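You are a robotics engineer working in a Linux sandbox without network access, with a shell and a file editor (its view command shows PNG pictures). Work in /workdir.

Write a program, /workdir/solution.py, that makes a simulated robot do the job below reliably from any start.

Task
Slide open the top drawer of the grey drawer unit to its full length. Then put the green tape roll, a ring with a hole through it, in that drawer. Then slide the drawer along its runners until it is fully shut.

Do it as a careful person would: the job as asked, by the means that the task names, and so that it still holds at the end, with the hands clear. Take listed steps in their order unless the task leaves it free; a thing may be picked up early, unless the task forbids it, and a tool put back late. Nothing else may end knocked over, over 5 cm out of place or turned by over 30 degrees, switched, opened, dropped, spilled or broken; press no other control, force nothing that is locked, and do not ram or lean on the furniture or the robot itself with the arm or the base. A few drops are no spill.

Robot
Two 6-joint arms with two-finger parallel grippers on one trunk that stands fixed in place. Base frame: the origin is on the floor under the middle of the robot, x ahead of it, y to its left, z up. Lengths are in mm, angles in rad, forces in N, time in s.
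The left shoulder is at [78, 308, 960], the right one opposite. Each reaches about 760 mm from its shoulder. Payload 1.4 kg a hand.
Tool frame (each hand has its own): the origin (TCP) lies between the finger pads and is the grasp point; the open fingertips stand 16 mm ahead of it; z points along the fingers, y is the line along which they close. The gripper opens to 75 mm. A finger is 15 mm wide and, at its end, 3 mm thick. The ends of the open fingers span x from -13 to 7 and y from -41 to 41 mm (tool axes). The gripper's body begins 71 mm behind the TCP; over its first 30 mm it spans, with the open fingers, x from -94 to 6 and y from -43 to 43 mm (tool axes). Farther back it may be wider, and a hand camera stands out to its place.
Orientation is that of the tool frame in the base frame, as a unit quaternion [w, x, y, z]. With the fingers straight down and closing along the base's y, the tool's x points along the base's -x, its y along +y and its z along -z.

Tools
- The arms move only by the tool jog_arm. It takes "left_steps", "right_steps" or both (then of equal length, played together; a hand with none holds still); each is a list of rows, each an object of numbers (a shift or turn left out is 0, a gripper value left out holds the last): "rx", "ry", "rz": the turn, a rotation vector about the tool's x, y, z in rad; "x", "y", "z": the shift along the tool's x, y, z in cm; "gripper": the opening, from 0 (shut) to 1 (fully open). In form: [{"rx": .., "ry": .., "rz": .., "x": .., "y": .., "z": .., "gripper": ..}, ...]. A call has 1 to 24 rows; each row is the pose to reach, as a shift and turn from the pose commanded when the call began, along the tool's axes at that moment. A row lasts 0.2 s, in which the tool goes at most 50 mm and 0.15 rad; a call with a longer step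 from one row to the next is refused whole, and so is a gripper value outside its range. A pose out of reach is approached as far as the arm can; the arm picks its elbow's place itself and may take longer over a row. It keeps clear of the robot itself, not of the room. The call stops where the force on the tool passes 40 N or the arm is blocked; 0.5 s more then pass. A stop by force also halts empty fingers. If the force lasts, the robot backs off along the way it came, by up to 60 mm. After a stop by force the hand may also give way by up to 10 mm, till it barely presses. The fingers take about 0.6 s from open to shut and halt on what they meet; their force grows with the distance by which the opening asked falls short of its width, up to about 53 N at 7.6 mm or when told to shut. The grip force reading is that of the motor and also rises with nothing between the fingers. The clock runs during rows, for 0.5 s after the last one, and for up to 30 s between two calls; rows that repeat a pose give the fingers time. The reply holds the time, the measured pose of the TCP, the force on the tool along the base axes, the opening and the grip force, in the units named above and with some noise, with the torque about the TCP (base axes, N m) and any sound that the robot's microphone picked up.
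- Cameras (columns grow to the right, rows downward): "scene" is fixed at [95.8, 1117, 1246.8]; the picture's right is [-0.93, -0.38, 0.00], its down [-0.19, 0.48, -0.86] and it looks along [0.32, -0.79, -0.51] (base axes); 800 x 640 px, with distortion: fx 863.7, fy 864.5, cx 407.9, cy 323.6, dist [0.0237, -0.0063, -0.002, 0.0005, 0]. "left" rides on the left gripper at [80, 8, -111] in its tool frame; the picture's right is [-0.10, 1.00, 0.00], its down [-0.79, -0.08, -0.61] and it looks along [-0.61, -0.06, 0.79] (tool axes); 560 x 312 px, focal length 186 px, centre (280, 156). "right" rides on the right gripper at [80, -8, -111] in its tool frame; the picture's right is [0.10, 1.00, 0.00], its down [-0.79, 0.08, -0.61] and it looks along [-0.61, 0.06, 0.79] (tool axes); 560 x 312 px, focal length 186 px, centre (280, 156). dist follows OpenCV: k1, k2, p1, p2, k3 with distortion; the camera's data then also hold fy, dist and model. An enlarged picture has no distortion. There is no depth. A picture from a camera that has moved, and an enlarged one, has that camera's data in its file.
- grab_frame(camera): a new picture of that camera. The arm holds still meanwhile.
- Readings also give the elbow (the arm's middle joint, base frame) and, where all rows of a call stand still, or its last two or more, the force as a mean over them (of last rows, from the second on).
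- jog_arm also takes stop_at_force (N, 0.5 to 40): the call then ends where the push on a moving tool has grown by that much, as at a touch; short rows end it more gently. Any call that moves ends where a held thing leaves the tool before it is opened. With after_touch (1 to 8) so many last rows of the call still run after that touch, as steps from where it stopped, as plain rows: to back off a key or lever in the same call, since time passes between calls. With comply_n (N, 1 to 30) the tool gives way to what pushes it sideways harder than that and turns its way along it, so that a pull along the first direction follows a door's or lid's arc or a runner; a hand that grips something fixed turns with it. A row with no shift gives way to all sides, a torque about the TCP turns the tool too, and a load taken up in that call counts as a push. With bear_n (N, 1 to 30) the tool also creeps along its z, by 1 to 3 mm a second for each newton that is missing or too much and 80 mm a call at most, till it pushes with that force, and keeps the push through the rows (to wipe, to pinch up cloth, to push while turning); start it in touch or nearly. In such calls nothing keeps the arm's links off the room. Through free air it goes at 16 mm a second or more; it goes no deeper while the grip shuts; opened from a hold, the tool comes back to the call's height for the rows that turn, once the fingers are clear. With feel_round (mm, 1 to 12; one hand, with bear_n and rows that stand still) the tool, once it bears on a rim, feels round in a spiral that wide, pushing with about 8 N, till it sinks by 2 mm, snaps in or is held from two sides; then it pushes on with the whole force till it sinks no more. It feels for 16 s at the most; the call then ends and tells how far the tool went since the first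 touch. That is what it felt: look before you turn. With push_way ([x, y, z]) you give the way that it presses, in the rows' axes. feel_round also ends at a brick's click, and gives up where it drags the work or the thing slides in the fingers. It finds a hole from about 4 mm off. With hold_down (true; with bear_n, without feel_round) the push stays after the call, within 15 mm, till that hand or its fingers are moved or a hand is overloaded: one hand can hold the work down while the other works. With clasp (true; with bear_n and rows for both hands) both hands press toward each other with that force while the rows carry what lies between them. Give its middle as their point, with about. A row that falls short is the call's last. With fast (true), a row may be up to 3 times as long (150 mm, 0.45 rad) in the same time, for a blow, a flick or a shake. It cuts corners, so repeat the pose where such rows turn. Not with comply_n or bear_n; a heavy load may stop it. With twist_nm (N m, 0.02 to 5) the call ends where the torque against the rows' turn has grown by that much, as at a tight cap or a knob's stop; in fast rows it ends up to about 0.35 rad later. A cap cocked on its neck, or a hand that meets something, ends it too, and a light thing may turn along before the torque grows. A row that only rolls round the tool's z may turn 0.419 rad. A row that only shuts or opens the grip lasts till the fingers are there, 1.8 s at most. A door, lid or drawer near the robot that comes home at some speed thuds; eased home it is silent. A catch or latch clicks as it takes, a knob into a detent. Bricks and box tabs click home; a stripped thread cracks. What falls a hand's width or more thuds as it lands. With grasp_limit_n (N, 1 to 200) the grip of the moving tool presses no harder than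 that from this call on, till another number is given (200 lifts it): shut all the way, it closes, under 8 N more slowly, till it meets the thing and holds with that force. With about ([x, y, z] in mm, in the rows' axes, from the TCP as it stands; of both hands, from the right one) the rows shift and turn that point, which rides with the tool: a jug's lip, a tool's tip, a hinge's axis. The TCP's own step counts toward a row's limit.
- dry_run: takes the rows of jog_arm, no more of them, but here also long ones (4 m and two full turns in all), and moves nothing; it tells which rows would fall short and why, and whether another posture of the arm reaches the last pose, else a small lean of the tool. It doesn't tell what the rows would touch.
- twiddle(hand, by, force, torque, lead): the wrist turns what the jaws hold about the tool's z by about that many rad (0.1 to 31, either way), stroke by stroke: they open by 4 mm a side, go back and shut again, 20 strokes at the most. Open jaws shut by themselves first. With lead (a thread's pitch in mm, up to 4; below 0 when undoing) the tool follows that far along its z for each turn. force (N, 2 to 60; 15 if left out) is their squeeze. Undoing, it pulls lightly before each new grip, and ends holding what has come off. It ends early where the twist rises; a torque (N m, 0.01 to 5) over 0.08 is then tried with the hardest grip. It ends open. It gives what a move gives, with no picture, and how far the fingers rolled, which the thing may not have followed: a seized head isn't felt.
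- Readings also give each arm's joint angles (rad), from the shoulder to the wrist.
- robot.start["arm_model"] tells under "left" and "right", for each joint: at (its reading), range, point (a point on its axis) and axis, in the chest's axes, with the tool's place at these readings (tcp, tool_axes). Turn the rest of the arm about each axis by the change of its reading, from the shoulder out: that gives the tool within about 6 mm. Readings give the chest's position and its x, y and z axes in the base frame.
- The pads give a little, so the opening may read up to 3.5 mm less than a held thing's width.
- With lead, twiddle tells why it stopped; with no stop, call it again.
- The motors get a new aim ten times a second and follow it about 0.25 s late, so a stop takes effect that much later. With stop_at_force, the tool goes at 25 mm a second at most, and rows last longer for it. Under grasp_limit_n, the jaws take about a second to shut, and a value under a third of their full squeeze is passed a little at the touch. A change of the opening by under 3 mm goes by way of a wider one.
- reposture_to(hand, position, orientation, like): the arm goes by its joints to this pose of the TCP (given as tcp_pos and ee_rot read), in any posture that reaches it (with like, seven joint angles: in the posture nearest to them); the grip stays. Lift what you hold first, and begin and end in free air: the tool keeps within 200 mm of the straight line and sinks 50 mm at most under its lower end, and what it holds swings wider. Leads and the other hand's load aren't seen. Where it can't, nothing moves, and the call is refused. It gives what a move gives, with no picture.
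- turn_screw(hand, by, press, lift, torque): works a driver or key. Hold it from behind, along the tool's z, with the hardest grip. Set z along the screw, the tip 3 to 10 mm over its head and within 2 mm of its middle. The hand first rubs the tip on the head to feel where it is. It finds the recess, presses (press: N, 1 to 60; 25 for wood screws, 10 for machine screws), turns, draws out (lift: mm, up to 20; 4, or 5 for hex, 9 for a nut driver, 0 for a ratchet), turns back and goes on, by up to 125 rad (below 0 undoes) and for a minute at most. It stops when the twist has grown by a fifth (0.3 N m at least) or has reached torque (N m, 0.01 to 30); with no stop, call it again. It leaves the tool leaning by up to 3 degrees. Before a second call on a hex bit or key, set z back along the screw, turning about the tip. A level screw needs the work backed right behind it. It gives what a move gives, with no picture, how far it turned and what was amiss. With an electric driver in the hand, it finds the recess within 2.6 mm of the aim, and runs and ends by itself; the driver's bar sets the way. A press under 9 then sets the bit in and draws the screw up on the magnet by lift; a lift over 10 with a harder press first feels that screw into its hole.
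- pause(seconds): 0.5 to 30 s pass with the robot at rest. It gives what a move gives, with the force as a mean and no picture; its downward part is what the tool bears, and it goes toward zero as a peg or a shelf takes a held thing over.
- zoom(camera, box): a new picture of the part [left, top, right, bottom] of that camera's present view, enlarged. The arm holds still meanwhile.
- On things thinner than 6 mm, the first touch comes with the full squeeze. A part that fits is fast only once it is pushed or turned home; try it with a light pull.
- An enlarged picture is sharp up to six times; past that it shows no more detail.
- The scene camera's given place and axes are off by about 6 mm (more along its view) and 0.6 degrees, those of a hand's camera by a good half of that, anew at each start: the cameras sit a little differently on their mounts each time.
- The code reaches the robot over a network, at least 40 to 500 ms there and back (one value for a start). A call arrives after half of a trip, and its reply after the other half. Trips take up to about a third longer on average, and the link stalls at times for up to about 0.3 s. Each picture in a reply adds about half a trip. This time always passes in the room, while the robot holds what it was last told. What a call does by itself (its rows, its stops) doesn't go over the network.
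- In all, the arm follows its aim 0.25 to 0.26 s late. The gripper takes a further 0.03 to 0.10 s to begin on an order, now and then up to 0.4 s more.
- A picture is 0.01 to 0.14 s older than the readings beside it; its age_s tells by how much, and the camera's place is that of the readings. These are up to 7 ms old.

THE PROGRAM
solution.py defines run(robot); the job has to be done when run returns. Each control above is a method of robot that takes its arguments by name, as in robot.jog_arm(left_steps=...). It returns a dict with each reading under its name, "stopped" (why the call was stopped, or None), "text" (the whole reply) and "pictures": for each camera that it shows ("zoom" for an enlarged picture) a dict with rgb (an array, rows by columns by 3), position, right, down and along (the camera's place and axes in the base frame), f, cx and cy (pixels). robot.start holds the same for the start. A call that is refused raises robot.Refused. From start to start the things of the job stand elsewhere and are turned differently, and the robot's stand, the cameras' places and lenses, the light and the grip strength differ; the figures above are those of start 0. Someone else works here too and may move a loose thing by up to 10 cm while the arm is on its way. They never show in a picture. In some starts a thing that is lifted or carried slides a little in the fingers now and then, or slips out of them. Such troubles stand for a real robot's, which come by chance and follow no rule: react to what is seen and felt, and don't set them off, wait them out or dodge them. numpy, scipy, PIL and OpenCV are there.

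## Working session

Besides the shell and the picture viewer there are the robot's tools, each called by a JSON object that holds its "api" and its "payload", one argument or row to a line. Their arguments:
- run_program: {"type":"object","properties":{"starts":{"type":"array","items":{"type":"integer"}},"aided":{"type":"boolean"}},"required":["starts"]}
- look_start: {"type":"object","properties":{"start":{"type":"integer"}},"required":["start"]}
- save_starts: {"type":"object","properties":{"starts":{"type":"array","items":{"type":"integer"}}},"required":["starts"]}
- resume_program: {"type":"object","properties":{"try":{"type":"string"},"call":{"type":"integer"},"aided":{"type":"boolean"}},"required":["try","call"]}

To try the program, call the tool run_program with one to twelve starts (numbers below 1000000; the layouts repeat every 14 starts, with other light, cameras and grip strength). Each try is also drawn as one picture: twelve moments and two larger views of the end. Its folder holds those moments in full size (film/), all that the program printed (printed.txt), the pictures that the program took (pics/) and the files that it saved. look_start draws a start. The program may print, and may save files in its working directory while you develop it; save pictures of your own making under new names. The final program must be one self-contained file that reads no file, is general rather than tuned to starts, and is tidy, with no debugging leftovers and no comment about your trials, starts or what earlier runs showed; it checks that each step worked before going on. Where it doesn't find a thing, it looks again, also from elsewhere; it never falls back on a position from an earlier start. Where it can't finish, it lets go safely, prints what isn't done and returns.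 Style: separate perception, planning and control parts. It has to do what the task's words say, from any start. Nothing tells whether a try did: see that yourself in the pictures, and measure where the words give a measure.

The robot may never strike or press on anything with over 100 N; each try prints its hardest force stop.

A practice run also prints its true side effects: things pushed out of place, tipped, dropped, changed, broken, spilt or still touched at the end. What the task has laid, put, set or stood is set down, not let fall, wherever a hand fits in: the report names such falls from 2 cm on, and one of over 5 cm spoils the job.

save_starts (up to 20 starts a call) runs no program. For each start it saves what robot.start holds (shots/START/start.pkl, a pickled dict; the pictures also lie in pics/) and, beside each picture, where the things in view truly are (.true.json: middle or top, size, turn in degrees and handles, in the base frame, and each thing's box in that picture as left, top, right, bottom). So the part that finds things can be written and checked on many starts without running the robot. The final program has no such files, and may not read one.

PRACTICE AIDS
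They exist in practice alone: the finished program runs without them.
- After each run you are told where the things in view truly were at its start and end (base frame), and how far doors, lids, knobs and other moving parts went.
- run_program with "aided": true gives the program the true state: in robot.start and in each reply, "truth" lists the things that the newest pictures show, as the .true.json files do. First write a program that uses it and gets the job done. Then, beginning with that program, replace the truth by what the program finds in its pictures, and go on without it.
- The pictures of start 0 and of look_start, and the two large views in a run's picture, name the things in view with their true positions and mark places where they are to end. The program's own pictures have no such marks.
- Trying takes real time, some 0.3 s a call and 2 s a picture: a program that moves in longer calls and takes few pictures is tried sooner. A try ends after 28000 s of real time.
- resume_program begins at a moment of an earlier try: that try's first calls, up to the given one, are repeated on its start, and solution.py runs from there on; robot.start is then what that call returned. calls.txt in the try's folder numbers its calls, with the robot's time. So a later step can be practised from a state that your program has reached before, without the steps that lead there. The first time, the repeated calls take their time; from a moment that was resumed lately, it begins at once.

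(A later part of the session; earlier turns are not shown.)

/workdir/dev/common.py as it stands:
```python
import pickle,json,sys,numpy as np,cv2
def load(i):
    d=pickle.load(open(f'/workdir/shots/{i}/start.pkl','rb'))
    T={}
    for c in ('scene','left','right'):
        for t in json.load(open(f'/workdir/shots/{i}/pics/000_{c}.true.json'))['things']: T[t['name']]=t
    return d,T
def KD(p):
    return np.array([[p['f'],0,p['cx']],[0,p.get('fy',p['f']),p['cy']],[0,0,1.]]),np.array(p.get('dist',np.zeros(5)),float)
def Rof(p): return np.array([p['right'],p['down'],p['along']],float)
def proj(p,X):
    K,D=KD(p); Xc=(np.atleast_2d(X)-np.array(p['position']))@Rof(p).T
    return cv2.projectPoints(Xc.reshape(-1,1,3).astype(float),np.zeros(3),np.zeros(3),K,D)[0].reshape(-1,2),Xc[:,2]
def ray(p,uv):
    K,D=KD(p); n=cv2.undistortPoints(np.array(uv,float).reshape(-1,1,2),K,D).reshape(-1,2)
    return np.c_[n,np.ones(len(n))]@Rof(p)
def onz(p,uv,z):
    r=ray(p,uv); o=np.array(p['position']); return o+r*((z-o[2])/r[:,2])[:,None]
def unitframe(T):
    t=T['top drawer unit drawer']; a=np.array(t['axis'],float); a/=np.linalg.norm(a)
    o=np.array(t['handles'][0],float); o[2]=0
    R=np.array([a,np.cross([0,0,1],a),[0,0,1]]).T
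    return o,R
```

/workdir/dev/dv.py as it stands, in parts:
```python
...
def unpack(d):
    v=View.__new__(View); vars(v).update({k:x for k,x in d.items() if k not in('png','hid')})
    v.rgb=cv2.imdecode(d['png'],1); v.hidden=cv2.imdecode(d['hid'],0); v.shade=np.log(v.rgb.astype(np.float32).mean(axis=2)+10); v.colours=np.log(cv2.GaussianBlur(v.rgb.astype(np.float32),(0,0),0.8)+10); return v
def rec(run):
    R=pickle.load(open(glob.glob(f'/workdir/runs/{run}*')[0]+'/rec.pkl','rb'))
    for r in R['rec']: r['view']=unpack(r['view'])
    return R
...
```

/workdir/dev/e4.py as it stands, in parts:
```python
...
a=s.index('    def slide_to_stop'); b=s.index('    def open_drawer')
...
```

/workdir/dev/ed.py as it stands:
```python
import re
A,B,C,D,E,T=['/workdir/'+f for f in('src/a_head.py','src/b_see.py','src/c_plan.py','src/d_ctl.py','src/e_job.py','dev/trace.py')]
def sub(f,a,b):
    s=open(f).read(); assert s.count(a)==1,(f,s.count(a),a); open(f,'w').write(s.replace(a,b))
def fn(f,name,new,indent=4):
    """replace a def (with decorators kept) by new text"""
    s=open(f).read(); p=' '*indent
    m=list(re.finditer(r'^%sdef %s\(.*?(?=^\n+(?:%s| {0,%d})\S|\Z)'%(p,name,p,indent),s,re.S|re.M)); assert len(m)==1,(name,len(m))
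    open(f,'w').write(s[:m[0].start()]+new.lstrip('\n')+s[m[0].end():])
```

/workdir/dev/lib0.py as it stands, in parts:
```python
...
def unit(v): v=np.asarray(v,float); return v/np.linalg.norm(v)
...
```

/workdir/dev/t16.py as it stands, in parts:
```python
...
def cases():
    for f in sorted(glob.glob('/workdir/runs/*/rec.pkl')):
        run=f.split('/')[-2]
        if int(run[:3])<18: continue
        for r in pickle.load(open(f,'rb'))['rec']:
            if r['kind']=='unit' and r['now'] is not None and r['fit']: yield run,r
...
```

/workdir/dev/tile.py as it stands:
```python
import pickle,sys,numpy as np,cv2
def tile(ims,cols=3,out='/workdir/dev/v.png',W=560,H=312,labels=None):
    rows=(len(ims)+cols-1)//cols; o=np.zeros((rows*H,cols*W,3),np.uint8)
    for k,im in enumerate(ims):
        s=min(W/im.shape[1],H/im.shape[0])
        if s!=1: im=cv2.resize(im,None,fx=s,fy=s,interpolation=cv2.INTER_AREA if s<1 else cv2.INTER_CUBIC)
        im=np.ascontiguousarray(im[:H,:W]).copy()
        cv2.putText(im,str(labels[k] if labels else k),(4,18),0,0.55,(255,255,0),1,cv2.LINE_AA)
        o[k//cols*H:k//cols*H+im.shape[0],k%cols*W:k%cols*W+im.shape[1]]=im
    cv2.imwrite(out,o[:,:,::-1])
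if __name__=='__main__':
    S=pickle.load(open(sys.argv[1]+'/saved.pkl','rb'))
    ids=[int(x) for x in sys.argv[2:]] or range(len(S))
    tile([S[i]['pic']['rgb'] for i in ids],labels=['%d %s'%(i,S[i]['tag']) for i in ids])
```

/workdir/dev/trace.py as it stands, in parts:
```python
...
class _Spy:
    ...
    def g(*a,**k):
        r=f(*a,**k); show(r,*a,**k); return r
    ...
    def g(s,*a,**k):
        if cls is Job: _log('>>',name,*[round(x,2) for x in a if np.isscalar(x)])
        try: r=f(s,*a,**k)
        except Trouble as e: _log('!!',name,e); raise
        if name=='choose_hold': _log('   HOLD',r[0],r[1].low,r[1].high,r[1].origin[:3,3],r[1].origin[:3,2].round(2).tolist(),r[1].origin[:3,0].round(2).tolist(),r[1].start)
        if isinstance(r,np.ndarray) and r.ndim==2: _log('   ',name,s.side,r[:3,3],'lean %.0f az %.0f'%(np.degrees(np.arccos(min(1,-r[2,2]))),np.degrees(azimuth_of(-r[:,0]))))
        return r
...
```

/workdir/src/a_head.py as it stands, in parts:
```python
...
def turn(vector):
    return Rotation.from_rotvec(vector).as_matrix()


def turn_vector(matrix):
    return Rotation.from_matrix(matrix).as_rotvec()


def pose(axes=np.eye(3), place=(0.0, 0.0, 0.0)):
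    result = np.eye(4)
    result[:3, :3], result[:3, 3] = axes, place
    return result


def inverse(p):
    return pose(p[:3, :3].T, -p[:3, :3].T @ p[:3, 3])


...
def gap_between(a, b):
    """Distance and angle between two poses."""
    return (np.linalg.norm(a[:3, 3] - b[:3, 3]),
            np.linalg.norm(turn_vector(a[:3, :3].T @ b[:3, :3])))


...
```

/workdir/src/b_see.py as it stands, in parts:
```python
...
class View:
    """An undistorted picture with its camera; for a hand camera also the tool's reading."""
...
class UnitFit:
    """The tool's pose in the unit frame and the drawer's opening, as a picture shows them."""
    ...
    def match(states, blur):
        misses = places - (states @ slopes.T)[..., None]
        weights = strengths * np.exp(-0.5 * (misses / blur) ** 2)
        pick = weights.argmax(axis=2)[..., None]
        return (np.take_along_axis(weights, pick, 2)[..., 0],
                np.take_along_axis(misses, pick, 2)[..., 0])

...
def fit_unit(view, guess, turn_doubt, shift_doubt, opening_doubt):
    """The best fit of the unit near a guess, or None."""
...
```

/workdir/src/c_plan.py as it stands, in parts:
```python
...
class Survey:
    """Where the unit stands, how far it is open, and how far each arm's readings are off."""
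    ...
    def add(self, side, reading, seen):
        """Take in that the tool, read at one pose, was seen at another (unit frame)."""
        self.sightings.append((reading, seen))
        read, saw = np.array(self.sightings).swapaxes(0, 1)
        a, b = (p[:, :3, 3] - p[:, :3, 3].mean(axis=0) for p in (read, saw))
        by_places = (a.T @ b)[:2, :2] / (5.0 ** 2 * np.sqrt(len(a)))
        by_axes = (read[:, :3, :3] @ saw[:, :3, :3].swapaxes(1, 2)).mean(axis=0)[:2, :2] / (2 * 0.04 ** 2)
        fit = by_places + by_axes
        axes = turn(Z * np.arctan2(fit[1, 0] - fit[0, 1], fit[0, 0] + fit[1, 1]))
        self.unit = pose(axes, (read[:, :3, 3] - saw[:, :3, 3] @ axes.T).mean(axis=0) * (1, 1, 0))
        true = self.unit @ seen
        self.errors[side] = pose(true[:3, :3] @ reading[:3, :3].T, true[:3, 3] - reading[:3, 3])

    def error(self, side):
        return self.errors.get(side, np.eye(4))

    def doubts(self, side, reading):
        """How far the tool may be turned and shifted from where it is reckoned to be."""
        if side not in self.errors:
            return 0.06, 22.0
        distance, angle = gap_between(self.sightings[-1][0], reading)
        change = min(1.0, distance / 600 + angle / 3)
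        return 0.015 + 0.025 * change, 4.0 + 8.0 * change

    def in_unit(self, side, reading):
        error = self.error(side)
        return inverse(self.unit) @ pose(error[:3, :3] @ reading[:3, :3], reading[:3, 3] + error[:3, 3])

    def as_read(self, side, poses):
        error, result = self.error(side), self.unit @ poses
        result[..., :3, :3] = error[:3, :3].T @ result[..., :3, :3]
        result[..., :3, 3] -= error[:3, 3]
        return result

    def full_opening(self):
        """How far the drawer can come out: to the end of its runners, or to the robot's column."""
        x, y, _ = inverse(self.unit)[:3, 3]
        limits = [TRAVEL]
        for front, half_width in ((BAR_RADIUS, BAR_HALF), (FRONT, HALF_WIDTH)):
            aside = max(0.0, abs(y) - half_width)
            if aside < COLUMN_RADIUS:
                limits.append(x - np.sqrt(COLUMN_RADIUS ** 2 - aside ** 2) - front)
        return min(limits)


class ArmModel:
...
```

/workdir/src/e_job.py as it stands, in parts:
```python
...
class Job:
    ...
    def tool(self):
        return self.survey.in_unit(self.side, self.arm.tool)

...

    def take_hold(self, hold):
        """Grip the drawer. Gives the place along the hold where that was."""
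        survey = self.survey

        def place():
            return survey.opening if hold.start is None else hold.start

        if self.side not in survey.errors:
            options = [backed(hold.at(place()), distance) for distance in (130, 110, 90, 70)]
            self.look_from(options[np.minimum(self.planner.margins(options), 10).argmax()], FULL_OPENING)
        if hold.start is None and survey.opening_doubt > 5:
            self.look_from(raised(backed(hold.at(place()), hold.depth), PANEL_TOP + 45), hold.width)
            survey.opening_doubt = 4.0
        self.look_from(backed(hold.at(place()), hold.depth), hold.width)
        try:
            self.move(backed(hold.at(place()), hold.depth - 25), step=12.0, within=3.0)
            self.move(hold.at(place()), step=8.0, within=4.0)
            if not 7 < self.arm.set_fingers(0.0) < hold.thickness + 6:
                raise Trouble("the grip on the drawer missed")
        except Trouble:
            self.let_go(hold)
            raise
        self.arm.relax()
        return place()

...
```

View /workdir/dev/v.png

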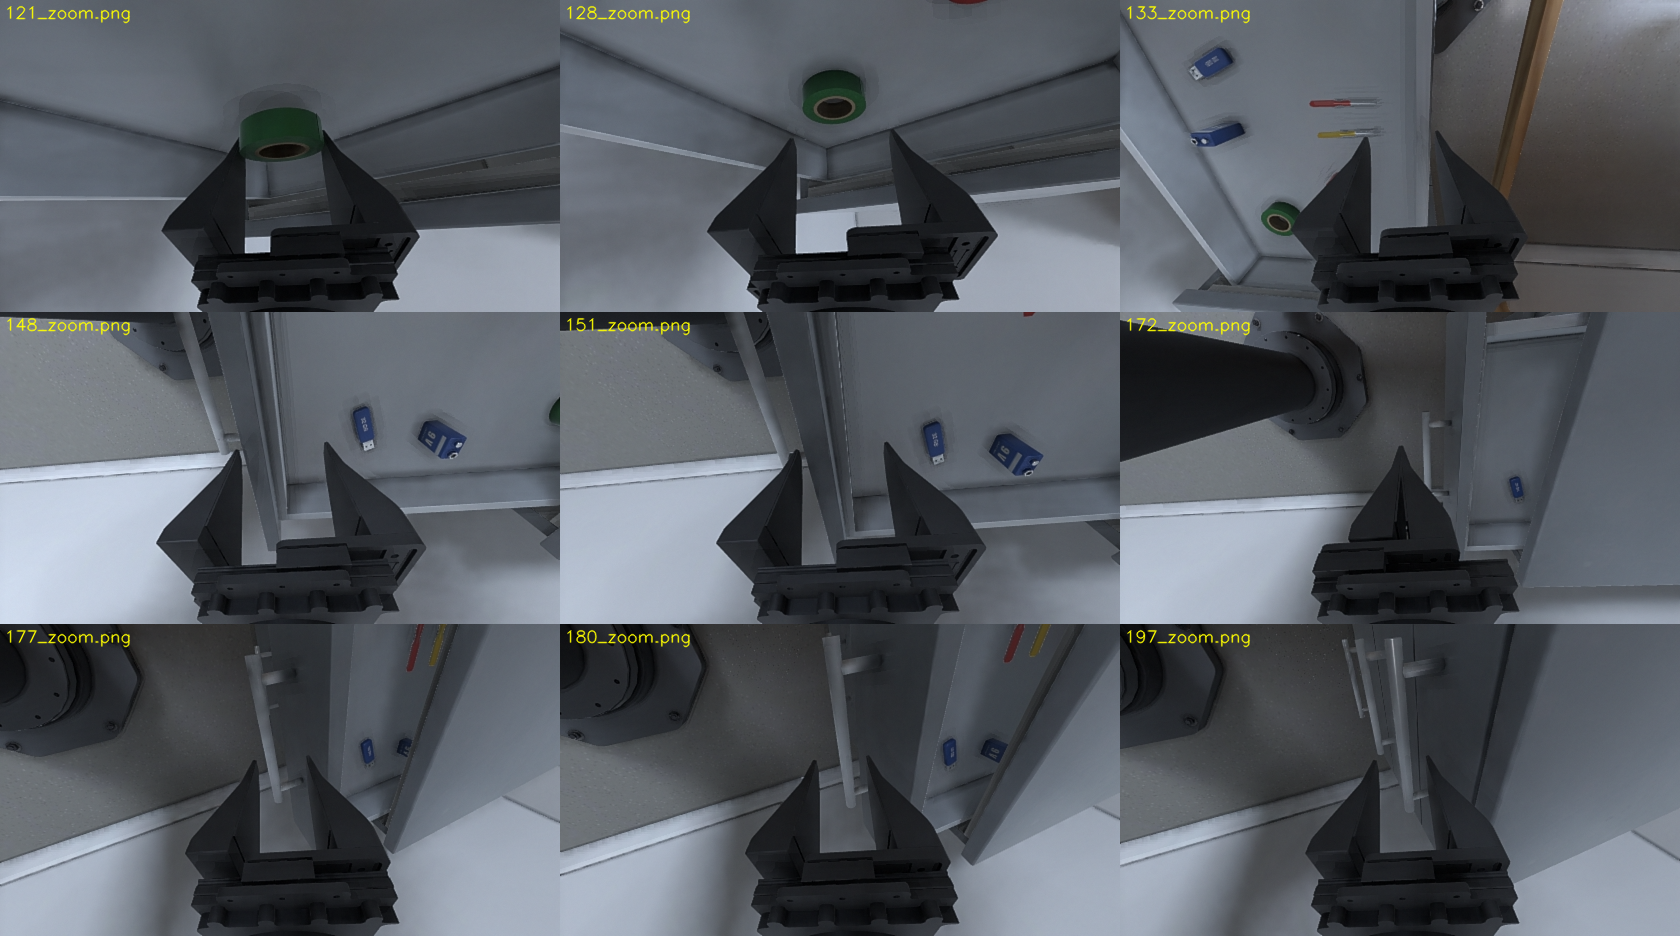

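```bash
cd /workdir/dev; cat dv.py; cat > t19.py <<'E'
from dv import *
import json,glob
run='/workdir/runs/038_start305/pics/'
def pic(n):
    f=glob.glob(run+'%03d_*.json'%n); f=[x for x in f if 'true' not in x and ('zoom' in x or 'left' in x)][0]
    d=json.load(open(f)); d['rgb']=cv2.imread(f[:-4]+'png')[:,:,::-1]; return d
R=pickle.load(open('/workdir/runs/039_start305/rec.pkl','rb')); U=R['true'][0]
ref=[r for r in R['rec'] if r['kind']=='unit'][-1]['view']; mount=ref['mount']
nom=pose(mount[:3,:3],(80,8,-111)); me=mount[:3,3]-nom[:3,3]; print('mount error',me)
def view(n,w):
    p=pic(n); v=View(p); return View(p,v.camera@inverse(nom),me,w)
if __name__=='__main__':
  for n,w in((76,0),(81,0),(128,75),(133,52),(148,66),(151,66),(172,0),(177,38),(180,38)):
    v=view(n,w); t=inverse(U)@v.tool; print(n,'read in true unit frame',t[:3,3])
E
python3 t19.py; grep -E "FIT|HOLD" ../runs/039_start305/trace.txt | cut -c1-150
```

```text
import sys,time,glob,json,pickle
src=''.join(open(f).read() for f in sorted(glob.glob('/workdir/src/[a-e]_*.py')))
exec(compile(src,'src','exec'))
from tile import tile
from common import load
np.set_printoptions(precision=1,suppress=True,linewidth=170)
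def unitframe(T):
    t=T['top drawer unit drawer']; a=normed(t['axis'])
    o=np.array(t['handles'][0],float)-a*t['now']; o[2]=0
    return pose(np.array([a,np.cross(Z,a),Z]).T,o)
def toolof(d,s):
    q=d[s+'_ee_rot']; return pose(Rotation.from_quat([*q[1:],q[0]]).as_matrix(),d[s+'_tcp_pos'])
def draw(v,fit,mask=True):
    im=np.clip(255*(v.rgb/255.)**0.7,0,255).astype(np.uint8)
    if mask: cv2.drawContours(im,cv2.findContours(v.hidden,0,1)[0],-1,(0,0,255),1)
    if fit is None: return im
    for p in line_pieces(v,fit.tool@v.mount,fit.opening):
        cv2.circle(im,tuple((p[3:5]*16).round().astype(int)),16,[(255,0,0),(255,255,0),(255,0,255)][int(p[8])],-1,cv2.LINE_AA,4)
    return im
def err(v,fit,U):
    T=U@fit.tool; return np.r_[np.degrees(turn_vector(T[:3,:3]@v.tool[:3,:3].T)),T[:3,3]-v.tool[:3,3]]
def unpack(d):
    v=View.__new__(View); vars(v).update({k:x for k,x in d.items() if k not in('png','hid')})
    v.rgb=cv2.imdecode(d['png'],1); v.hidden=cv2.imdecode(d['hid'],0); v.shade=np.log(v.rgb.astype(np.float32).mean(axis=2)+10); v.colours=np.log(cv2.GaussianBlur(v.rgb.astype(np.float32),(0,0),0.8)+10); return v
def rec(run):
    R=pickle.load(open(glob.glob(f'/workdir/runs/{run}*')[0]+'/rec.pkl','rb'))
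    for r in R['rec']: r['view']=unpack(r['view'])
    return R
def big(v,s=2,g=0.6): return cv2.resize(np.clip(255*(v.rgb/255.)**g,0,255).astype(np.uint8),None,fx=s,fy=s,interpolation=cv2.INTER_CUBIC)
def dots(im,px,col,s=2,r=1.2):
    for p in np.reshape(px,(-1,2)):
        if abs(p).max()<5000: cv2.circle(im,tuple((((p+.5)*s-.5)*16).round().astype(int)),int(16*r),col,-1,cv2.LINE_AA,4)
    return im
def draw2(v,fit,s=2):
    im=big(v,s)
    for p in line_pieces(v,fit.tool@v.mount,fit.opening): dots(im,p[3:5],[(255,0,0),(255,255,0),(255,0,255)][int(p[8])],s)
    return im
mount error [ 0.1 -1.3  1.6]
76 read in true unit frame [209.  -56.1 716.2]
81 read in true unit frame [104.6 -50.2 718.6]
128 read in true unit frame [ 75.3  57.3 572.3]
133 read in true unit frame [ 222.9 -158.1  594.1]
148 read in true unit frame [274.5  55.9 599.4]
151 read in true unit frame [283.2  42.4 576.9]
172 read in true unit frame [147.2 -73.8 681.9]
177 read in true unit frame [135.8  -5.7 598.1]
180 read in true unit frame [140.1   2.2 570.5]
 HOLD left -25.0 305.0 [0. 0. 516.] [-0.34, 0.0, -0.94] [0.0, -1.0, -0.0] None
6 FIT score 103 share 0.72 open 0.0 true 0.0 chg [-1.5 -3.9 -0.5] [-11. -9.5 -5.2 0. ] yaw -132.8 mount [-0.1 -0.7 1.7]
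9 FIT score 116 share 0.71 open 0.0 true 0.0 chg [-0.6 0.1 -0.1] [-0.6 0.9 1.3 -0. ] yaw -134.0 mount [-0.1 -0.7 1.7]
 HOLD left 90.0 430.0 [-52.5 60. 546. ] [-0.0, 0.0, -1.0] [0.0, -1.0, -0.0] None
22 FIT score 83 share 0.75 open 279.0 true 275.8 chg [-0.6 1.5 0.4] [-0.8 5.1 -1.5 -8.2] yaw -134.1 mount [-0.1 -0.7 1.7]
25 FIT score 88 share 0.75 open 279.5 true 275.8 chg [0.2 0. 0. ] [0.4 -2.5 2.5 0.6] yaw -134.6 mount [-0.1 -0.7 1.7]
 HOLD left 85.0 185.0 [0. -172. 536.] [-0.0, 0.0, -1.0] [1.0, -0.0, -0.0] 85.0
41 FIT score 84 share 0.75 open 419.0 true 408.0 chg [3.6 -1. -0.1] [14.9 8.2 9.9 0. ] yaw -134.5 mount [-0.1 -0.7 1.7]
59 FIT score 174 share 0.80 open 458.3 true 455.0 chg [-2.9 -0.8 1.5] [-12. -6.4 -4.8 3.3] yaw -135.2 mount [-0.1 -0.7 1.7]
62 FIT score 174 share 0.81 open 461.1 true 455.0 chg [1.1 -0.4 -0.6] [3.5 1.5 -0.7 2.8] yaw -135.1 mount [-0.1 -0.7 1.7]
66 FIT score 34 share 0.83 open 455.0 true 455.0 chg [-0.7 2.2 -2.9] [3.4 3.2 -8.7 0. ] yaw -135.1 mount [-0.1 -0.8 1.5]
83 FIT score 78 share 0.88 open 455.0 true 455.0 chg [-1.9 2.3 -1.3] [-1.1 -18.6 -7.8 0. ] yaw -135.1 mount [-0.1 -0.8 1.5]
 HOLD left 100.0 245.0 [0. -172. 536.] [0.2, -0.0, -0.98] [0.98, -0.0, 0.2] 245.0
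93 FIT score 86 share 0.83 open 455.0 true 455.0 chg [1.4 -0.6 0.9] [-9.8 22.9 24. 0. ] yaw -135.5 mount [-0.2 -0.8 1.5]
 HOLD left 90.0 420.0 [-52.5 60. 546. ] [-0.0, 0.0, -1.0] [0.0, -1.0, -0.0] None
108 FIT score 71 share 0.70 open 314.3 true 316.4 chg [-1.4 1. -0. ] [-2.5 -14.9 -18.7 1.4] yaw -135.4 mount [-0.2 -0.8 1.5]
112 FIT score 81 share 0.78 open 315.2 true 316.4 chg [-0.2 0.1 0. ] [0.1 1.1 -1. 0.9] yaw -135.3 mount [-0.2 -0.8 1.5]
 HOLD left -25.0 280.0 [0. 0. 516.] [-0.34, 0.0, -0.94] [0.0, -1.0, -0.0] None
126 FIT score 106 share 0.74 open 98.8 true 98.3 chg [-0.2 -1.4 -0.2] [7.6 3.1 -2.7 10.7] yaw -135.4 mount [-0.2 -0.8 1.5]
130 FIT score 115 share 0.74 open 101.4 true 98.3 chg [-0. 0.3 -0.1] [0.7 -1.9 -1.3 2.6] yaw -135.4 mount [-0.2 -0.8 1.5]
146 FIT score 110 share 0.70 open 0.3 true 0.0 chg [0.7 -1. -0.4] [0.1 4.2 1.2 -0.4] yaw -135.4 mount [-0.2 -0.8 1.5]
```

```bash
cd /workdir/dev; cat > t20.py <<'E'
from dv import *
import re
rows=[]
for f in sorted(glob.glob('/workdir/runs/*/rec.pkl')):
    run=f.split('/')[-2]
    if int(run[:3])<18 or run[:3]=='035': continue
    R=pickle.load(open(f,'rb'))
    if not R['true']: continue
    U=R['true'][0]; tr=open(f.replace('rec.pkl','trace.txt')).read().split('\n'); kind={}; k='?'; hold='?'
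    for l in tr:
        if 'HOLD' in l: hold='wall' if '172.' in l else 'front' if '-52.5' in l else 'bar'
        m=re.match(r'>> (\w+)',l)
        if m: k={'take_hold':hold,'slide':'shutcheck'}.get(m[1],m[1])
        if 'FIT' in l: kind[int(l.split()[0])]=k
    for r in R['rec']:
        if r['kind']!='unit' or not r['fit'] or r['fit']['score']<40 or r['fit']['share']<0.5: continue
        t=inverse(U)@r['view']['tool']; F=r['fit']['tool']
        rows.append(dict(run=run,n=r['n'],kind=kind.get(r['n']),side=r['side'],read=t,e=F[:3,3]-t[:3,3],a=np.degrees(turn_vector(F[:3,:3]@t[:3,:3].T)),
          chg=F[:3,3]-r['guess']['tool'][:3,3],score=r['fit']['score'],share=r['fit']['share'],doubt=r['doubt']))
pickle.dump(rows,open('t20.pkl','wb'))
for k in sorted({r['kind'] for r in rows}):
    S=[r for r in rows if r['kind']==k]; e=np.array([r['e'] for r in S]); a=np.array([r['a'] for r in S]); c=np.array([r['chg'] for r in S])
    print('%-18s'%k,len(S),'e',e.mean(0),e.std(0),'z range',e[:,2].min().round(),e[:,2].max().round(),'ang',a.mean(0),a.std(0),'chg rms',np.sqrt((c**2).mean(0)))
print()
for r in rows:
    if np.linalg.norm(r['chg'])>22 and r['doubt'][1]<20 or abs(r['e'][2])>20: print(r['run'],r['n'],r['kind'],'e',r['e'],'a',r['a'],'chg',r['chg'],'%.0f %.2f'%(r['score'],r['share']),'doubt %.0f'%r['doubt'][1])
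E
python3 t20.py
```

```text
bar                254 e [-0.1  2.5  1.6] [5.9 6.1 4.4] z range -6.0 20.0 ang [ 0.1  0.7 -0.1] [1.9 1.7 1.6] chg rms [4.7 5.4 4.1]
drag_nearer        77 e [2.4 0.6 4.3] [3.1 5.5 5.5] z range -10.0 17.0 ang [ 0.   0.2 -0.3] [1.2 1.7 0.8] chg rms [3.  3.4 3.4]
front              178 e [-1.8  3.2 -1.6] [5.4 4.9 3.2] z range -9.0 11.0 ang [ 0.3  1.5 -0.3] [1.6 1.6 1.9] chg rms [3.9 3.3 6.3]
lay_in_drawer      52 e [ 3.9 -0.5  2.7] [5.7 5.4 4.5] z range -6.0 9.0 ang [-0.1  0.4 -0.7] [1.7 1.7 1.8] chg rms [5.7 5.7 4.8]
locate_tape        2 e [ 1.9 -0.2  1.7] [3.4 3.1 0.6] z range 1.0 2.0 ang [3.6 2.9 2.6] [0.3 0.4 0. ] chg rms [4.9 2.5 0.9]
look_into_drawer   124 e [1.4 0.2 1.4] [3.2 4.4 1.8] z range -2.0 8.0 ang [ 0.4  0.9 -0.4] [1.5 1.8 1.9] chg rms [4.  4.1 3.2]
pick               68 e [2.6 0.9 4.3] [3.5 4.8 6.4] z range -10.0 21.0 ang [ 0.3  0.3 -0.1] [1.6 1.9 1.3] chg rms [4.6 5.6 6.2]
shutcheck          61 e [0.6 3.2 0.7] [2.5 4.8 4.2] z range -5.0 9.0 ang [ 0.3  0.5 -0.1] [1.9 1.7 1.4] chg rms [5.4 3.6 1.8]
wall               119 e [-0.3  0.1  5.4] [5.8 4.3 5.4] z range -11.0 24.0 ang [ 0.4  1.7 -0.4] [1.4 1.9 1.9] chg rms [7.9 6.  8.2]

018_start45 38 wall e [35.7  0.7  0.5] a [2.5 3.3 2.9] chg [21.9 -2.1  6.6] 69 0.70 doubt 12
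018_start45 138 wall e [18.3 -0.1  8. ] a [ 4.6 -0.1  2.4] chg [ 19.  -11.8   5.8] 106 0.81 doubt 12
018_start48 132 bar e [-15.8   2.9  -1. ] a [-3.   0.8 -1.4] chg [-14.4  13.2 -12.1] 63 0.61 doubt 11
019_start34 101 bar e [-19.7   5.   -3.2] a [-3.1  0.4 -1.5] chg [-17.5  12.9 -12.3] 83 0.65 doubt 11
019_start58 124 front e [-5.3  9.5 -2.7] a [ 0.5  2.5 -1.8] chg [ -4.3   7.4 -21.3] 86 0.68 doubt 11
023_start58 95 wall e [-3.5 -8.9 20.1] a [-0.9  2.4 -2.2] chg [-4.5 -5.1 12.6] 60 0.65 doubt 11
023_start58 110 front e [-5.7  8.5 -3.4] a [ 0.9  2.4 -1.8] chg [ -2.9  17.5 -23.5] 81 0.69 doubt 11
033_start216 140 bar e [ 16.8 -12.3  19.9] a [-3.4 -1.1 -1. ] chg [20.4 -5.4  9.7] 66 0.54 doubt 11
034_start34 116 bar e [-17.5   4.5  -1.1] a [-3.2  0.5 -1.5] chg [-15.   13.6 -11.2] 81 0.61 doubt 11
034_start62 106 bar e [-21.9  -2.9  -3.8] a [-3.7 -0.5 -1. ] chg [-19.6   4.4  -9.3] 86 0.68 doubt 11
036_start11 42 wall e [6.9 4.7 6.6] a [ 1.1 -3.5 -2.4] chg [16.5  5.9 13.5] 84 0.72 doubt 12
036_start11 91 wall e [-9.4  6.3 23.6] a [-1.9 -3.1 -1.7] chg [ 3.3 22.9 28.4] 81 0.66 doubt 11
036_start11 104 front e [-10.   -8.4  -4.8] a [-3.4 -0.5 -1.8] chg [  0.6 -15.1 -28.4] 67 0.66 doubt 11
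037_start12 99 pick e [11.  -7.2 20.6] a [ 2.8 -0.  -0.6] chg [6.7 5.8 3.4] 96 0.73 doubt 11
037_start12 125 wall e [-5.5 12.4  2.1] a [-0.1  3.8  1.3] chg [-21.4   6.4  -5.1] 99 0.73 doubt 10
039_start305 93 wall e [-11.3   4.1  17.8] a [-1.  -2.8 -1.9] chg [-9.8 22.9 24. ] 86 0.83 doubt 11
039_start305 108 front e [-15.2 -10.6  -0.9] a [-2.4 -1.8 -1.9] chg [ -2.5 -14.9 -18.7] 71 0.70 doubt 11
039_start308 99 front e [19.4  5.8 -1.3] a [3.9 2.5 3. ] chg [ 17.9  -4.1 -16.5] 79 0.72 doubt 10
```

```bash
cd /workdir/dev; nproc; cat > t21.py <<'E'
from dv import *
rows=pickle.load(open('t20.pkl','rb')); P=[]
for run,G in itertools.groupby(rows,key=lambda r:r['run']):
    sv=Survey(); G=list(G); last=None
    for r in G:
        seen=pose(turn(np.radians(r['a']))@r['read'][:3,:3],r['read'][:3,3]+r['e'])
        if last is not None and last['side']==r['side']:
            d,a=gap_between(last['read'],r['read']); true=sv.unit@seen; E=sv.error(r['side'])
            P.append((min(1,d/600+a/3),d,a,*E[:3,3],*np.degrees(turn_vector(E[:3,:3])),*(true[:3,3]-r['read'][:3,3]),*np.degrees(turn_vector(true[:3,:3]@r['read'][:3,:3].T)),len(sv.sightings)))
        sv.add(r['side'],r['read'],seen); last=r
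P=np.array(P)
for lo,hi in((0,.08),(.08,.2),(.2,.4),(.4,.6),(.6,.8),(.8,.99),(.99,1.1)):
    S=P[(P[:,0]>=lo)&(P[:,0]<hi)]; out='%.2f-%.2f n=%d'%(lo,hi,len(S))
    for name,a,b in(('xy',S[:,3:5],S[:,9:11]),('z',S[:,5:6],S[:,11:12]),('turn',S[:,6:9],S[:,12:15])):
        rho=(a*b).sum()/(a*a).sum(); rms=lambda k:np.sqrt(((b-k*a)**2).mean())
        out+=' | %s rho %.2f rms(1) %.1f rms(best) %.1f rms(0) %.1f'%(name,rho,rms(1),rms(rho),rms(0))
    print(out)
E
python3 t21.py
```

```text
2
0.00-0.08 n=148 | xy rho 1.01 rms(1) 1.3 rms(best) 1.3 rms(0) 3.5 | z rho 1.09 rms(1) 1.6 rms(best) 1.5 rms(0) 5.1 | turn rho 1.01 rms(1) 0.2 rms(best) 0.2 rms(0) 1.6
0.08-0.20 n=187 | xy rho 0.72 rms(1) 2.7 rms(best) 2.5 rms(0) 3.7 | z rho 0.95 rms(1) 1.4 rms(best) 1.4 rms(0) 4.9 | turn rho 0.98 rms(1) 0.4 rms(best) 0.4 rms(0) 1.7
0.20-0.40 n=133 | xy rho 0.25 rms(1) 4.2 rms(best) 3.4 rms(0) 3.5 | z rho 0.49 rms(1) 3.3 rms(best) 2.7 rms(0) 3.2 | turn rho 0.95 rms(1) 0.6 rms(best) 0.6 rms(0) 1.6
0.40-0.60 n=62 | xy rho 0.15 rms(1) 6.5 rms(best) 5.8 rms(0) 5.8 | z rho 0.46 rms(1) 5.2 rms(best) 4.1 rms(0) 4.9 | turn rho 0.83 rms(1) 0.9 rms(best) 0.9 rms(0) 1.8
0.60-0.80 n=117 | xy rho 0.18 rms(1) 5.8 rms(best) 5.1 rms(0) 5.1 | z rho 0.49 rms(1) 6.1 rms(best) 5.3 rms(0) 6.0 | turn rho 0.82 rms(1) 1.0 rms(best) 1.0 rms(0) 1.6
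0.80-0.99 n=171 | xy rho 0.06 rms(1) 7.1 rms(best) 6.0 rms(0) 6.0 | z rho 0.05 rms(1) 8.6 rms(best) 5.6 rms(0) 5.6 | turn rho 0.79 rms(1) 1.1 rms(best) 1.1 rms(0) 1.8
0.99-1.10 n=55 | xy rho 0.27 rms(1) 5.4 rms(best) 4.9 rms(0) 5.0 | z rho 1.10 rms(1) 7.5 rms(best) 7.5 rms(0) 8.0 | turn rho 0.58 rms(1) 1.5 rms(best) 1.3 rms(0) 1.6
```

```bash
cd /workdir/dev; cp -r ../src ../src_v3; cat > e8.py <<'E'
from ed import *
s=open(C).read()
a=s.index("        true = self.unit @ seen\n"); b=s.index("    def full_opening(self):")
new='''        true = self.unit @ seen
        self.errors[side] = reading, true[:3, :3] @ reading[:3, :3].T, true[:3, 3] - reading[:3, 3]

    def novelty(self, side, readings):
        """How unlike poses are to the one at which the arm's error was last seen (0 to 1)."""
        last = self.errors[side][0]
        distance = np.linalg.norm(readings[..., :3, 3] - last[:3, 3], axis=-1)
        cosine = ((readings[..., :3, :3] * last[:3, :3]).sum(axis=(-1, -2)) - 1) / 2
        return np.minimum(1.0, distance / 600 + np.arccos(np.clip(cosine, -1, 1)) / 3)

    def error(self, side, readings):
        """The turn and shift from readings to the true poses. The shift holds only near where it was seen."""
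        if side not in self.errors:
            return np.eye(3), 0.0
        _, axes, shift = self.errors[side]
        return axes, np.multiply.outer(np.interp(self.novelty(side, readings), (0.15, 0.6), (1.0, 0.2)), shift)

    def doubts(self, side, reading):
        """How far the tool may be turned and shifted from where it is reckoned to be."""
        if side not in self.errors:
            return 0.06, 22.0
        novelty = self.novelty(side, reading)
        return 0.015 + 0.025 * novelty, 4.0 + 4.0 * novelty

    def in_unit(self, side, reading):
        axes, shift = self.error(side, reading)
        return inverse(self.unit) @ pose(axes @ reading[:3, :3], reading[:3, 3] + shift)

    def as_read(self, side, poses):
        result = self.unit @ poses
        result[..., :3, :3] = self.error(side, result)[0].T @ result[..., :3, :3]
        result[..., :3, 3] -= self.error(side, result)[1]
        return result

'''
open(C,'w').write(s[:a]+new+s[b:])
E
python3 e8.py; cat > t22.py <<'E'
import os; os.environ['OMP_NUM_THREADS']='1'; os.environ['OPENBLAS_NUM_THREADS']='1'
from dv import *
import multiprocessing as mp
cv2.setNumThreads(1)
V=sys.argv[1]; K={(r['run'],r['n']):r['kind'] for r in pickle.load(open('t20.pkl','rb'))}
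if 'S' in V: UnitFit.merit=lambda f:f.score
if 'W' in V:
    _d=Survey.doubts
    Survey.doubts=lambda s,side,r:(lambda a,b:(a,b if b>20 else 2*b-4))(*_d(s,side,r))
if 'T' in V:
    _d2=Survey.doubts
    Survey.doubts=lambda s,side,r:(lambda a,b:(a if b>20 else 0.012+(a-0.015)*0.7,b))(*_d2(s,side,r))
def work(run):
    R=pickle.load(open(f'/workdir/runs/{run}/rec.pkl','rb')); U=R['true'][0]; sv=Survey(); out=[]
    for r in R['rec']:
        if r['kind']!='unit' or r['now'] is None: continue
        v=unpack(r['view']); side=r['side']; g=r['guess']
        if not sv.sightings: sv.unit=v.tool@inverse(g['tool'])
        guess=UnitFit(sv.in_unit(side,v.tool),g['opening'])
        f=fit_unit(v,guess,*sv.doubts(side,v.tool),r['doubt'][2])
        ok=f is not None and f.score>=40 and f.share>=0.5
        if ok: sv.add(side,v.tool,f.tool)
        t=inverse(U)@v.tool; o=r['fit']
        out.append(dict(run=run,n=r['n'],kind=K.get((run,r['n']),'?'),ok=ok,now=r['now'],read=t,new=f and vars(f),old=o,od=r['doubt'][2]))
    return out
if __name__=='__main__':
    runs=sorted({k[0] for k in K if int(k[0][:3])>=19 and k[0][:3]!='033'})
    with mp.Pool(2) as p: A=sum(p.map(work,runs,1),[])
    pickle.dump(A,open(f't22_{V}.pkl','wb')); print(V,len(runs),len(A))
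E
cat > t23.py <<'E'
from dv import *
def stats(A,key,name):
    print('==',name); big=[]
    for k in ('bar','front','wall','look_into_drawer','pick','drag_nearer','lay_in_drawer','shutcheck'):
        S=[r for r in A if r['kind']==k]; G=[r for r in S if r[key] and r[key]['score']>=40 and r[key]['share']>=.5]
        e=np.array([r[key]['tool'][:3,3]-r['read'][:3,3] for r in G]); o=np.array([r[key]['opening']-r['now'] for r in G])
        print('%-17s %d/%d'%(k,len(G),len(S)),'e',e.mean(0),e.std(0),'n>18: %d'%(np.linalg.norm(e,axis=1)>18).sum(),'max %.0f'%np.linalg.norm(e,axis=1).max(),'open %.1f±%.1f max %.0f'%(o.mean(),o.std(),abs(o).max()),'score %.1f share %.3f'%(np.mean([r[key]['score'] for r in G]),np.mean([r[key]['share'] for r in G])))
for i,V in enumerate(sys.argv[1:]):
    A=pickle.load(open(f't22_{V}.pkl','rb'))
    if i==0: stats(A,'old','recorded')
    stats(A,'new',V)
E
time python3 t22.py F; python3 t23.py F
```

```text
F 55 850
== recorded
bar               224/224 e [-0.3  2.5  1.7] [5.5 6.1 4.3] n>18: 10 max 25 open -0.2±2.2 max 9 score 111.9 share 0.748
front             158/158 e [-2.   3.  -1.6] [4.9 5.  3. ] n>18: 3 max 20 open -2.1±3.2 max 11 score 89.9 share 0.700
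wall              104/104 e [-0.8  0.4  5.3] [4.5 4.  5.6] n>18: 6 max 26 open 0.5±4.4 max 12 score 89.8 share 0.745
look_into_drawer  110/110 e [ 1.4 -0.   1.4] [2.9 4.6 1.8] n>18: 0 max 11 open 4.2±1.4 max 9 score 171.3 share 0.791
pick              58/58 e [2.5 1.2 4.9] [3.4 4.7 6.6] n>18: 7 max 24 open 0.2±1.3 max 7 score 93.9 share 0.785
drag_nearer       75/75 e [2.4 0.4 4.4] [3.1 5.5 5.5] n>18: 5 max 25 open 0.1±0.3 max 2 score 66.9 share 0.783
lay_in_drawer     47/47 e [ 4.  -0.7  3.1] [5.7 5.6 4.4] n>18: 4 max 23 open -1.1±2.9 max 7 score 80.7 share 0.741
shutcheck         54/54 e [0.6 3.2 1.1] [2.5 4.8 4.3] n>18: 0 max 11 open 0.4±0.8 max 2 score 120.1 share 0.733
== F
bar               224/224 e [-0.3  2.7  1.8] [5.1 6.  4.2] n>18: 9 max 23 open -0.3±1.9 max 8 score 111.7 share 0.748
front             158/158 e [-1.7  2.9 -1.5] [4.2 5.1 2.9] n>18: 0 max 18 open -1.7±3.4 max 11 score 89.8 share 0.700
wall              104/104 e [-1.4  0.5  4.3] [4.2 3.9 4.9] n>18: 2 max 24 open 0.7±4.3 max 12 score 89.2 share 0.749
look_into_drawer  110/110 e [ 1.3 -0.   1.3] [2.9 4.6 1.7] n>18: 0 max 11 open 4.1±1.5 max 9 score 171.3 share 0.791
pick              58/58 e [1.9 1.9 4.1] [2.7 4.5 5.7] n>18: 4 max 23 open 0.2±1.3 max 7 score 93.5 share 0.783
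drag_nearer       75/75 e [2.5 0.9 4.2] [3.1 5.2 5.1] n>18: 5 max 24 open 0.1±0.3 max 2 score 66.6 share 0.782
lay_in_drawer     47/47 e [ 2.6 -0.3  3.1] [5.7 5.2 4.1] n>18: 3 max 24 open -1.1±2.9 max 7 score 80.5 share 0.744
shutcheck         54/54 e [0.6 3.1 1. ] [2.5 5.  4.4] n>18: 0 max 12 open 0.4±0.8 max 2 score 120.3 share 0.734
real	5m0.354s
user	8m33.316s
sys	0m55.992s
```

```bash
cd /workdir/dev; cat > t24.py <<'E'
import sys
from t19 import *
ns={}; exec(''.join(open(f).read() for f in sorted(glob.glob('/workdir/src_v3/[a-e]_*.py'))),ns)
seq=[(8,38,0,.1),(12,38,0,.1),(30,66,280,10),(34,66,278,4),(54,52,412,10),(76,0,455,10),(81,0,457,10),(87,75,455,2),(96,75,455,2),(120,60,455,2),(133,52,455,2),(148,66,318,10),(151,66,None,4)]
for name,N in(('v3',ns),('new',globals())):
    sv=N['Survey'](); sv.unit=U.copy(); print(name); last=0
    for n,w,o,od in seq:
        if pic(n)['f']>200: print(n,'is enlarged'); continue
        v=view(n,w); g=N['UnitFit'](sv.in_unit('left',v.tool),last if o is None else o)
        f=N['fit_unit'](v,g,*sv.doubts('left',v.tool),od); ok=f and f.score>=40 and f.share>=.5
        if ok: sv.add('left',v.tool,f.tool); last=f.opening
        t=inverse(U)@v.tool; print(n,'read',t[:3,3],'e',f.tool[:3,3]-t[:3,3],'a',np.degrees(turn_vector(f.tool[:3,:3]@t[:3,:3].T)),'open %.0f %.0f %.2f'%(f.opening,f.score,f.share))
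E
python3 t24.py; python3 - <<'E'
from dv import *
for r in pickle.load(open('t22_F.pkl','rb')):
    if not r['ok']: continue
    e=r['new']['tool'][:3,3]-r['read'][:3,3]; o=r['old']['tool'][:3,3]-r['read'][:3,3]
    if np.linalg.norm(e)>18 or np.linalg.norm(e-o)>9: print(r['run'],r['n'],r['kind'],'new',e,'%.0f %.2f %+.0f'%(r['new']['score'],r['new']['share'],r['new']['opening']-r['now']),'old',o,'%.0f %.2f %+.0f'%(r['old']['score'],r['old']['share'],r['old']['opening']-r['now']))
E
```

```text
mount error [ 0.1 -1.3  1.6]
v3
8 read [ 40.3  -2.9 639.1] e [-6.6 -7.3 -4.5] a [-1.3 -3.9 -2.6] open 0 105 0.74
12 read [ 26.3   9.  575. ] e [-7.2 -5.2 -4. ] a [-2.  -3.8 -2.8] open 0 117 0.72
30 read [241.2  63.9 620.7] e [-4.1 -8.  -4. ] a [-2.4 -1.9 -2.4] open 281 81 0.71
34 read [231.1  67.5 620.8] e [-5.3 -7.8 -2.4] a [-2.3 -2.1 -2.3] open 281 85 0.74
54 read [  91.4 -167.   594.4] e [6.1 2.7 6.2] a [ 1.5 -3.2 -2.5] open 412 83 0.74
76 read [209.  -56.1 716.2] e [-6.7 -3.1  2.3] a [-1.5 -4.2 -0.9] open 458 173 0.80
81 read [104.6 -50.2 718.6] e [-2.3 -1.5  1.4] a [-0.5 -4.6 -1.6] open 461 180 0.82
87 read [-202.8   39.7  669.7] e [ 1.7  3.4 -8.4] a [-1.6 -2.2 -4.5] open 455 35 0.84
96 read [-237.   -43.4  674.8] e [ 5.6  3.3 -3.6] a [-1.1 -2.4 -3.3] open 455 37 0.85
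120 is enlarged
133 read [ 222.9 -158.1  594.1] e [ 3.9  4.6 20.9] a [-1.2 -2.9 -1.9] open 455 87 0.67
148 read [274.5  55.9 599.4] e [-1.1 26.1 27.1] a [-0.5 -2.5 -1.2] open 327 57 0.57
151 read [283.2  42.4 576.9] e [-3.6 28.6 34.2] a [-0.9 -3.8 -2. ] open 329 57 0.57
new
8 read [ 40.3  -2.9 639.1] e [-6.6 -7.3 -4.5] a [-1.3 -3.9 -2.6] open 0 105 0.74
12 read [ 26.3   9.  575. ] e [-7.2 -5.2 -4. ] a [-2.  -3.8 -2.8] open 0 117 0.72
30 read [241.2  63.9 620.7] e [-3.  -6.7 -4.6] a [-2.4 -2.2 -2.4] open 282 80 0.73
34 read [231.1  67.5 620.8] e [-5.2 -7.7 -2.5] a [-2.3 -2.1 -2.3] open 281 85 0.74
54 read [  91.4 -167.   594.4] e [5.1 2.7 4.9] a [ 1.5 -2.9 -2.5] open 412 80 0.73
76 read [209.  -56.1 716.2] e [-6.7 -3.2  2.1] a [-1.5 -4.2 -0.9] open 458 173 0.80
81 read [104.6 -50.2 718.6] e [-2.3 -1.5  1.4] a [-0.5 -4.6 -1.6] open 461 180 0.82
87 read [-202.8   39.7  669.7] e [-0.9 -0.5 -7.6] a [-1.5 -2.3 -5. ] open 455 35 0.84
96 read [-237.   -43.4  674.8] e [ 1.3  2.1 -3.9] a [-1.  -2.5 -3.4] open 455 37 0.84
120 is enlarged
133 read [ 222.9 -158.1  594.1] e [ 4.4  4.4 20.2] a [-1.1 -2.9 -1.9] open 455 86 0.68
148 read [274.5  55.9 599.4] e [-10.1  -3.   -5. ] a [-2.6 -2.2 -2.1] open 334 80 0.70
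151 read [283.2  42.4 576.9] e [-10.6  -1.4  -5.3] a [-2.8 -2.2 -2.3] open 334 74 0.64
019_start34 88 wall new [-14.2  -5.8   0.4] 100 0.72 -2 old [ 1.2 -9.8  9.1] 102 0.65 -6
019_start34 101 bar new [-18.3   4.4  -2.5] 82 0.64 -5 old [-19.7   5.   -3.2] 83 0.65 -6
019_start34 105 bar new [-18.4   5.8  -1.5] 85 0.68 -2 old [-19.    6.   -1.6] 84 0.68 -2
019_start58 112 wall new [-0.1  2.1 19. ] 51 0.58 -12 old [-0.9  2.  18.5] 51 0.58 -12
019_start68 89 pick new [11.2 12.4 15.6] 85 0.71 +0 old [0.8 0.1 7.2] 93 0.71 +0
019_start68 107 lay_in_drawer new [15.8 -5.8  8.9] 80 0.70 +0 old [17.2 -5.8  8.9] 78 0.69 +0
023_start54 67 drag_nearer new [ 8.1 -7.8 14.5] 87 0.78 +0 old [ 6.1 -5.5 12.2] 90 0.81 +0
023_start56 6 bar new [ 3.5 19.5  2.4] 110 0.71 -0 old [ 3.5 19.5  2.4] 110 0.71 -0
023_start56 9 bar new [ 4.9 16.8  5.1] 101 0.64 -0 old [ 4.9 19.2  5. ] 104 0.64 -0
023_start58 95 wall new [-3.5  4.2 14.1] 58 0.67 -6 old [-3.5 -8.9 20.1] 60 0.65 -6
023_start59 101 bar new [ 7.1  8.2 -3.4] 105 0.78 +0 old [14.6  1.8 -3.3] 104 0.77 +7
023_start62 82 lay_in_drawer new [-8.3  1.1 -4.5] 79 0.82 -7 old [ 7.3 -0.3 -6.3] 80 0.80 -7
023_start62 113 bar new [-17.5   5.4  -2.5] 89 0.71 -2 old [-14.2   2.8  -2.5] 90 0.73 +2
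023_start63 6 bar new [3.2 7.4 1.1] 96 0.69 -0 old [-0.2 -9.1 -1.3] 98 0.65 -0
023_start72 100 wall new [1.2 3.1 4.4] 57 0.64 -5 old [ 9.3  4.  12.1] 57 0.60 -5
023_start86 110 ? new [0.2 3.8 6.3] 53 0.60 -2 old [10.7  3.7 16.5] 56 0.50 -3
023_start86 113 wall new [-0.3  4.1  6.2] 69 0.66 -1 old [-7.   5.4 14.6] 70 0.70 -3
027_start26 77 drag_nearer new [ 10.1 -10.1  16.2] 62 0.75 +0 old [-2.9 -6.1 12. ] 65 0.80 +0
030_start12 71 pick new [ 7.3 -8.3 15.4] 88 0.84 +0 old [ 7.7 -9.5 16.5] 89 0.84 +0
030_start26 85 drag_nearer new [-0.1  7.4 -1.1] 64 0.78 +0 old [ 8.1 -8.7 15.9] 65 0.73 +0
031_start12 92 drag_nearer new [ 8.4 -8.5 15.4] 72 0.78 +0 old [ 8.5 -9.  15.8] 72 0.77 +0
031_start12 107 pick new [10.3 -4.7 17.6] 90 0.73 +0 old [11.9 -5.1 19.3] 92 0.72 +0
031_start9 124 wall new [-2.6 13.9  2.1] 106 0.77 +0 old [-1.6  0.9  5.3] 110 0.71 +1
034_start2 41 wall new [-6.5  2.8 -8.5] 61 0.67 -0 old [ 3.3  2.9 -7.1] 62 0.67 -0
034_start2 108 wall new [-11.6   3.7   7.2] 58 0.71 -5 old [ 7.2  4.2 14.5] 59 0.73 -5
034_start216 91 wall new [-15.4  -7.1   2.4] 88 0.71 -3 old [-1.1 -8.   8.5] 91 0.63 -8
034_start3 119 bar new [ 7.5  9.7 -5.1] 92 0.71 +1 old [15.   2.1 -5.7] 92 0.70 +7
034_start62 80 lay_in_drawer new [-7.   0.4 -4.5] 78 0.80 -7 old [ 6.2 -5.9 -5.8] 80 0.79 -7
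034_start62 106 bar new [-20.5  -2.6  -3.9] 83 0.66 -8 old [-21.9  -2.9  -3.8] 86 0.68 -9
034_start62 110 bar new [-17.8   3.6  -2.4] 89 0.72 -3 old [-18.2   4.   -2.4] 89 0.72 -3
036_start11 25 front new [  1.  -10.4  -5.5] 76 0.66 +9 old [-5.1 -3.8 -7. ] 79 0.70 +3
036_start11 82 lay_in_drawer new [-12.3 -17.   -4.9] 75 0.85 +0 old [-13.8 -17.6  -4.8] 76 0.81 +0
036_start11 91 wall new [ 1.3  6.1 22.8] 78 0.64 +0 old [-9.4  6.3 23.6] 81 0.66 +0
036_start2 39 wall new [-3.8  2.2 -5.5] 64 0.69 +1 old [6.3 2.1 0.6] 66 0.70 +1
036_start2 106 wall new [3.  3.5 6.2] 60 0.73 -6 old [ 9.2  4.2 15.8] 61 0.62 -6
037_start12 70 pick new [  7.4 -10.6  16.6] 82 0.79 +0 old [  7.5 -11.6  17.3] 83 0.79 +0
037_start12 83 drag_nearer new [ 10.  -13.5  16.9] 66 0.80 +0 old [ 10.1 -14.4  17.3] 65 0.79 +0
037_start12 99 pick new [-0.9  0.9  6.4] 96 0.76 +0 old [11.  -7.2 20.6] 96 0.73 +0
037_start12 116 lay_in_drawer new [ 2.1 -2.7  7. ] 71 0.68 +0 old [19.1 -2.6  7.2] 66 0.66 +0
037_start12 125 wall new [-5.5 -0.3  3.6] 104 0.75 +1 old [-5.5 12.4  2.1] 99 0.73 +1
037_start26 75 drag_nearer new [ 8.7 -8.5 14.6] 63 0.81 +0 old [  9.2 -12.   15.7] 65 0.85 +0
037_start26 96 pick new [ 2.8 -2.3 10. ] 116 0.79 +0 old [13.6  4.6 18.5] 116 0.82 +0
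037_start37 78 drag_nearer new [ 1.2  1.8 -2. ] 59 0.75 +0 old [ -0.5   9.8 -10.5] 60 0.74 +0
039_start305 83 lay_in_drawer new [-13.8 -18.8  -4.7] 74 0.88 +0 old [ -3.2 -20.5  -6.2] 78 0.88 +0
039_start305 93 wall new [ 0.3  4.  17.5] 85 0.80 +0 old [-11.3   4.1  17.8] 86 0.83 +0
039_start305 108 front new [-5.  -3.1 -2.8] 72 0.73 +8 old [-15.2 -10.6  -0.9] 71 0.70 -2
039_start308 6 bar new [ 3.4 22.8  1.7] 100 0.67 -0 old [ 3.4 22.8  1.7] 100 0.67 -0
039_start308 9 bar new [ 4.1 20.9  4.3] 100 0.61 +0 old [ 4.  24.2  4.1] 99 0.61 +0
```

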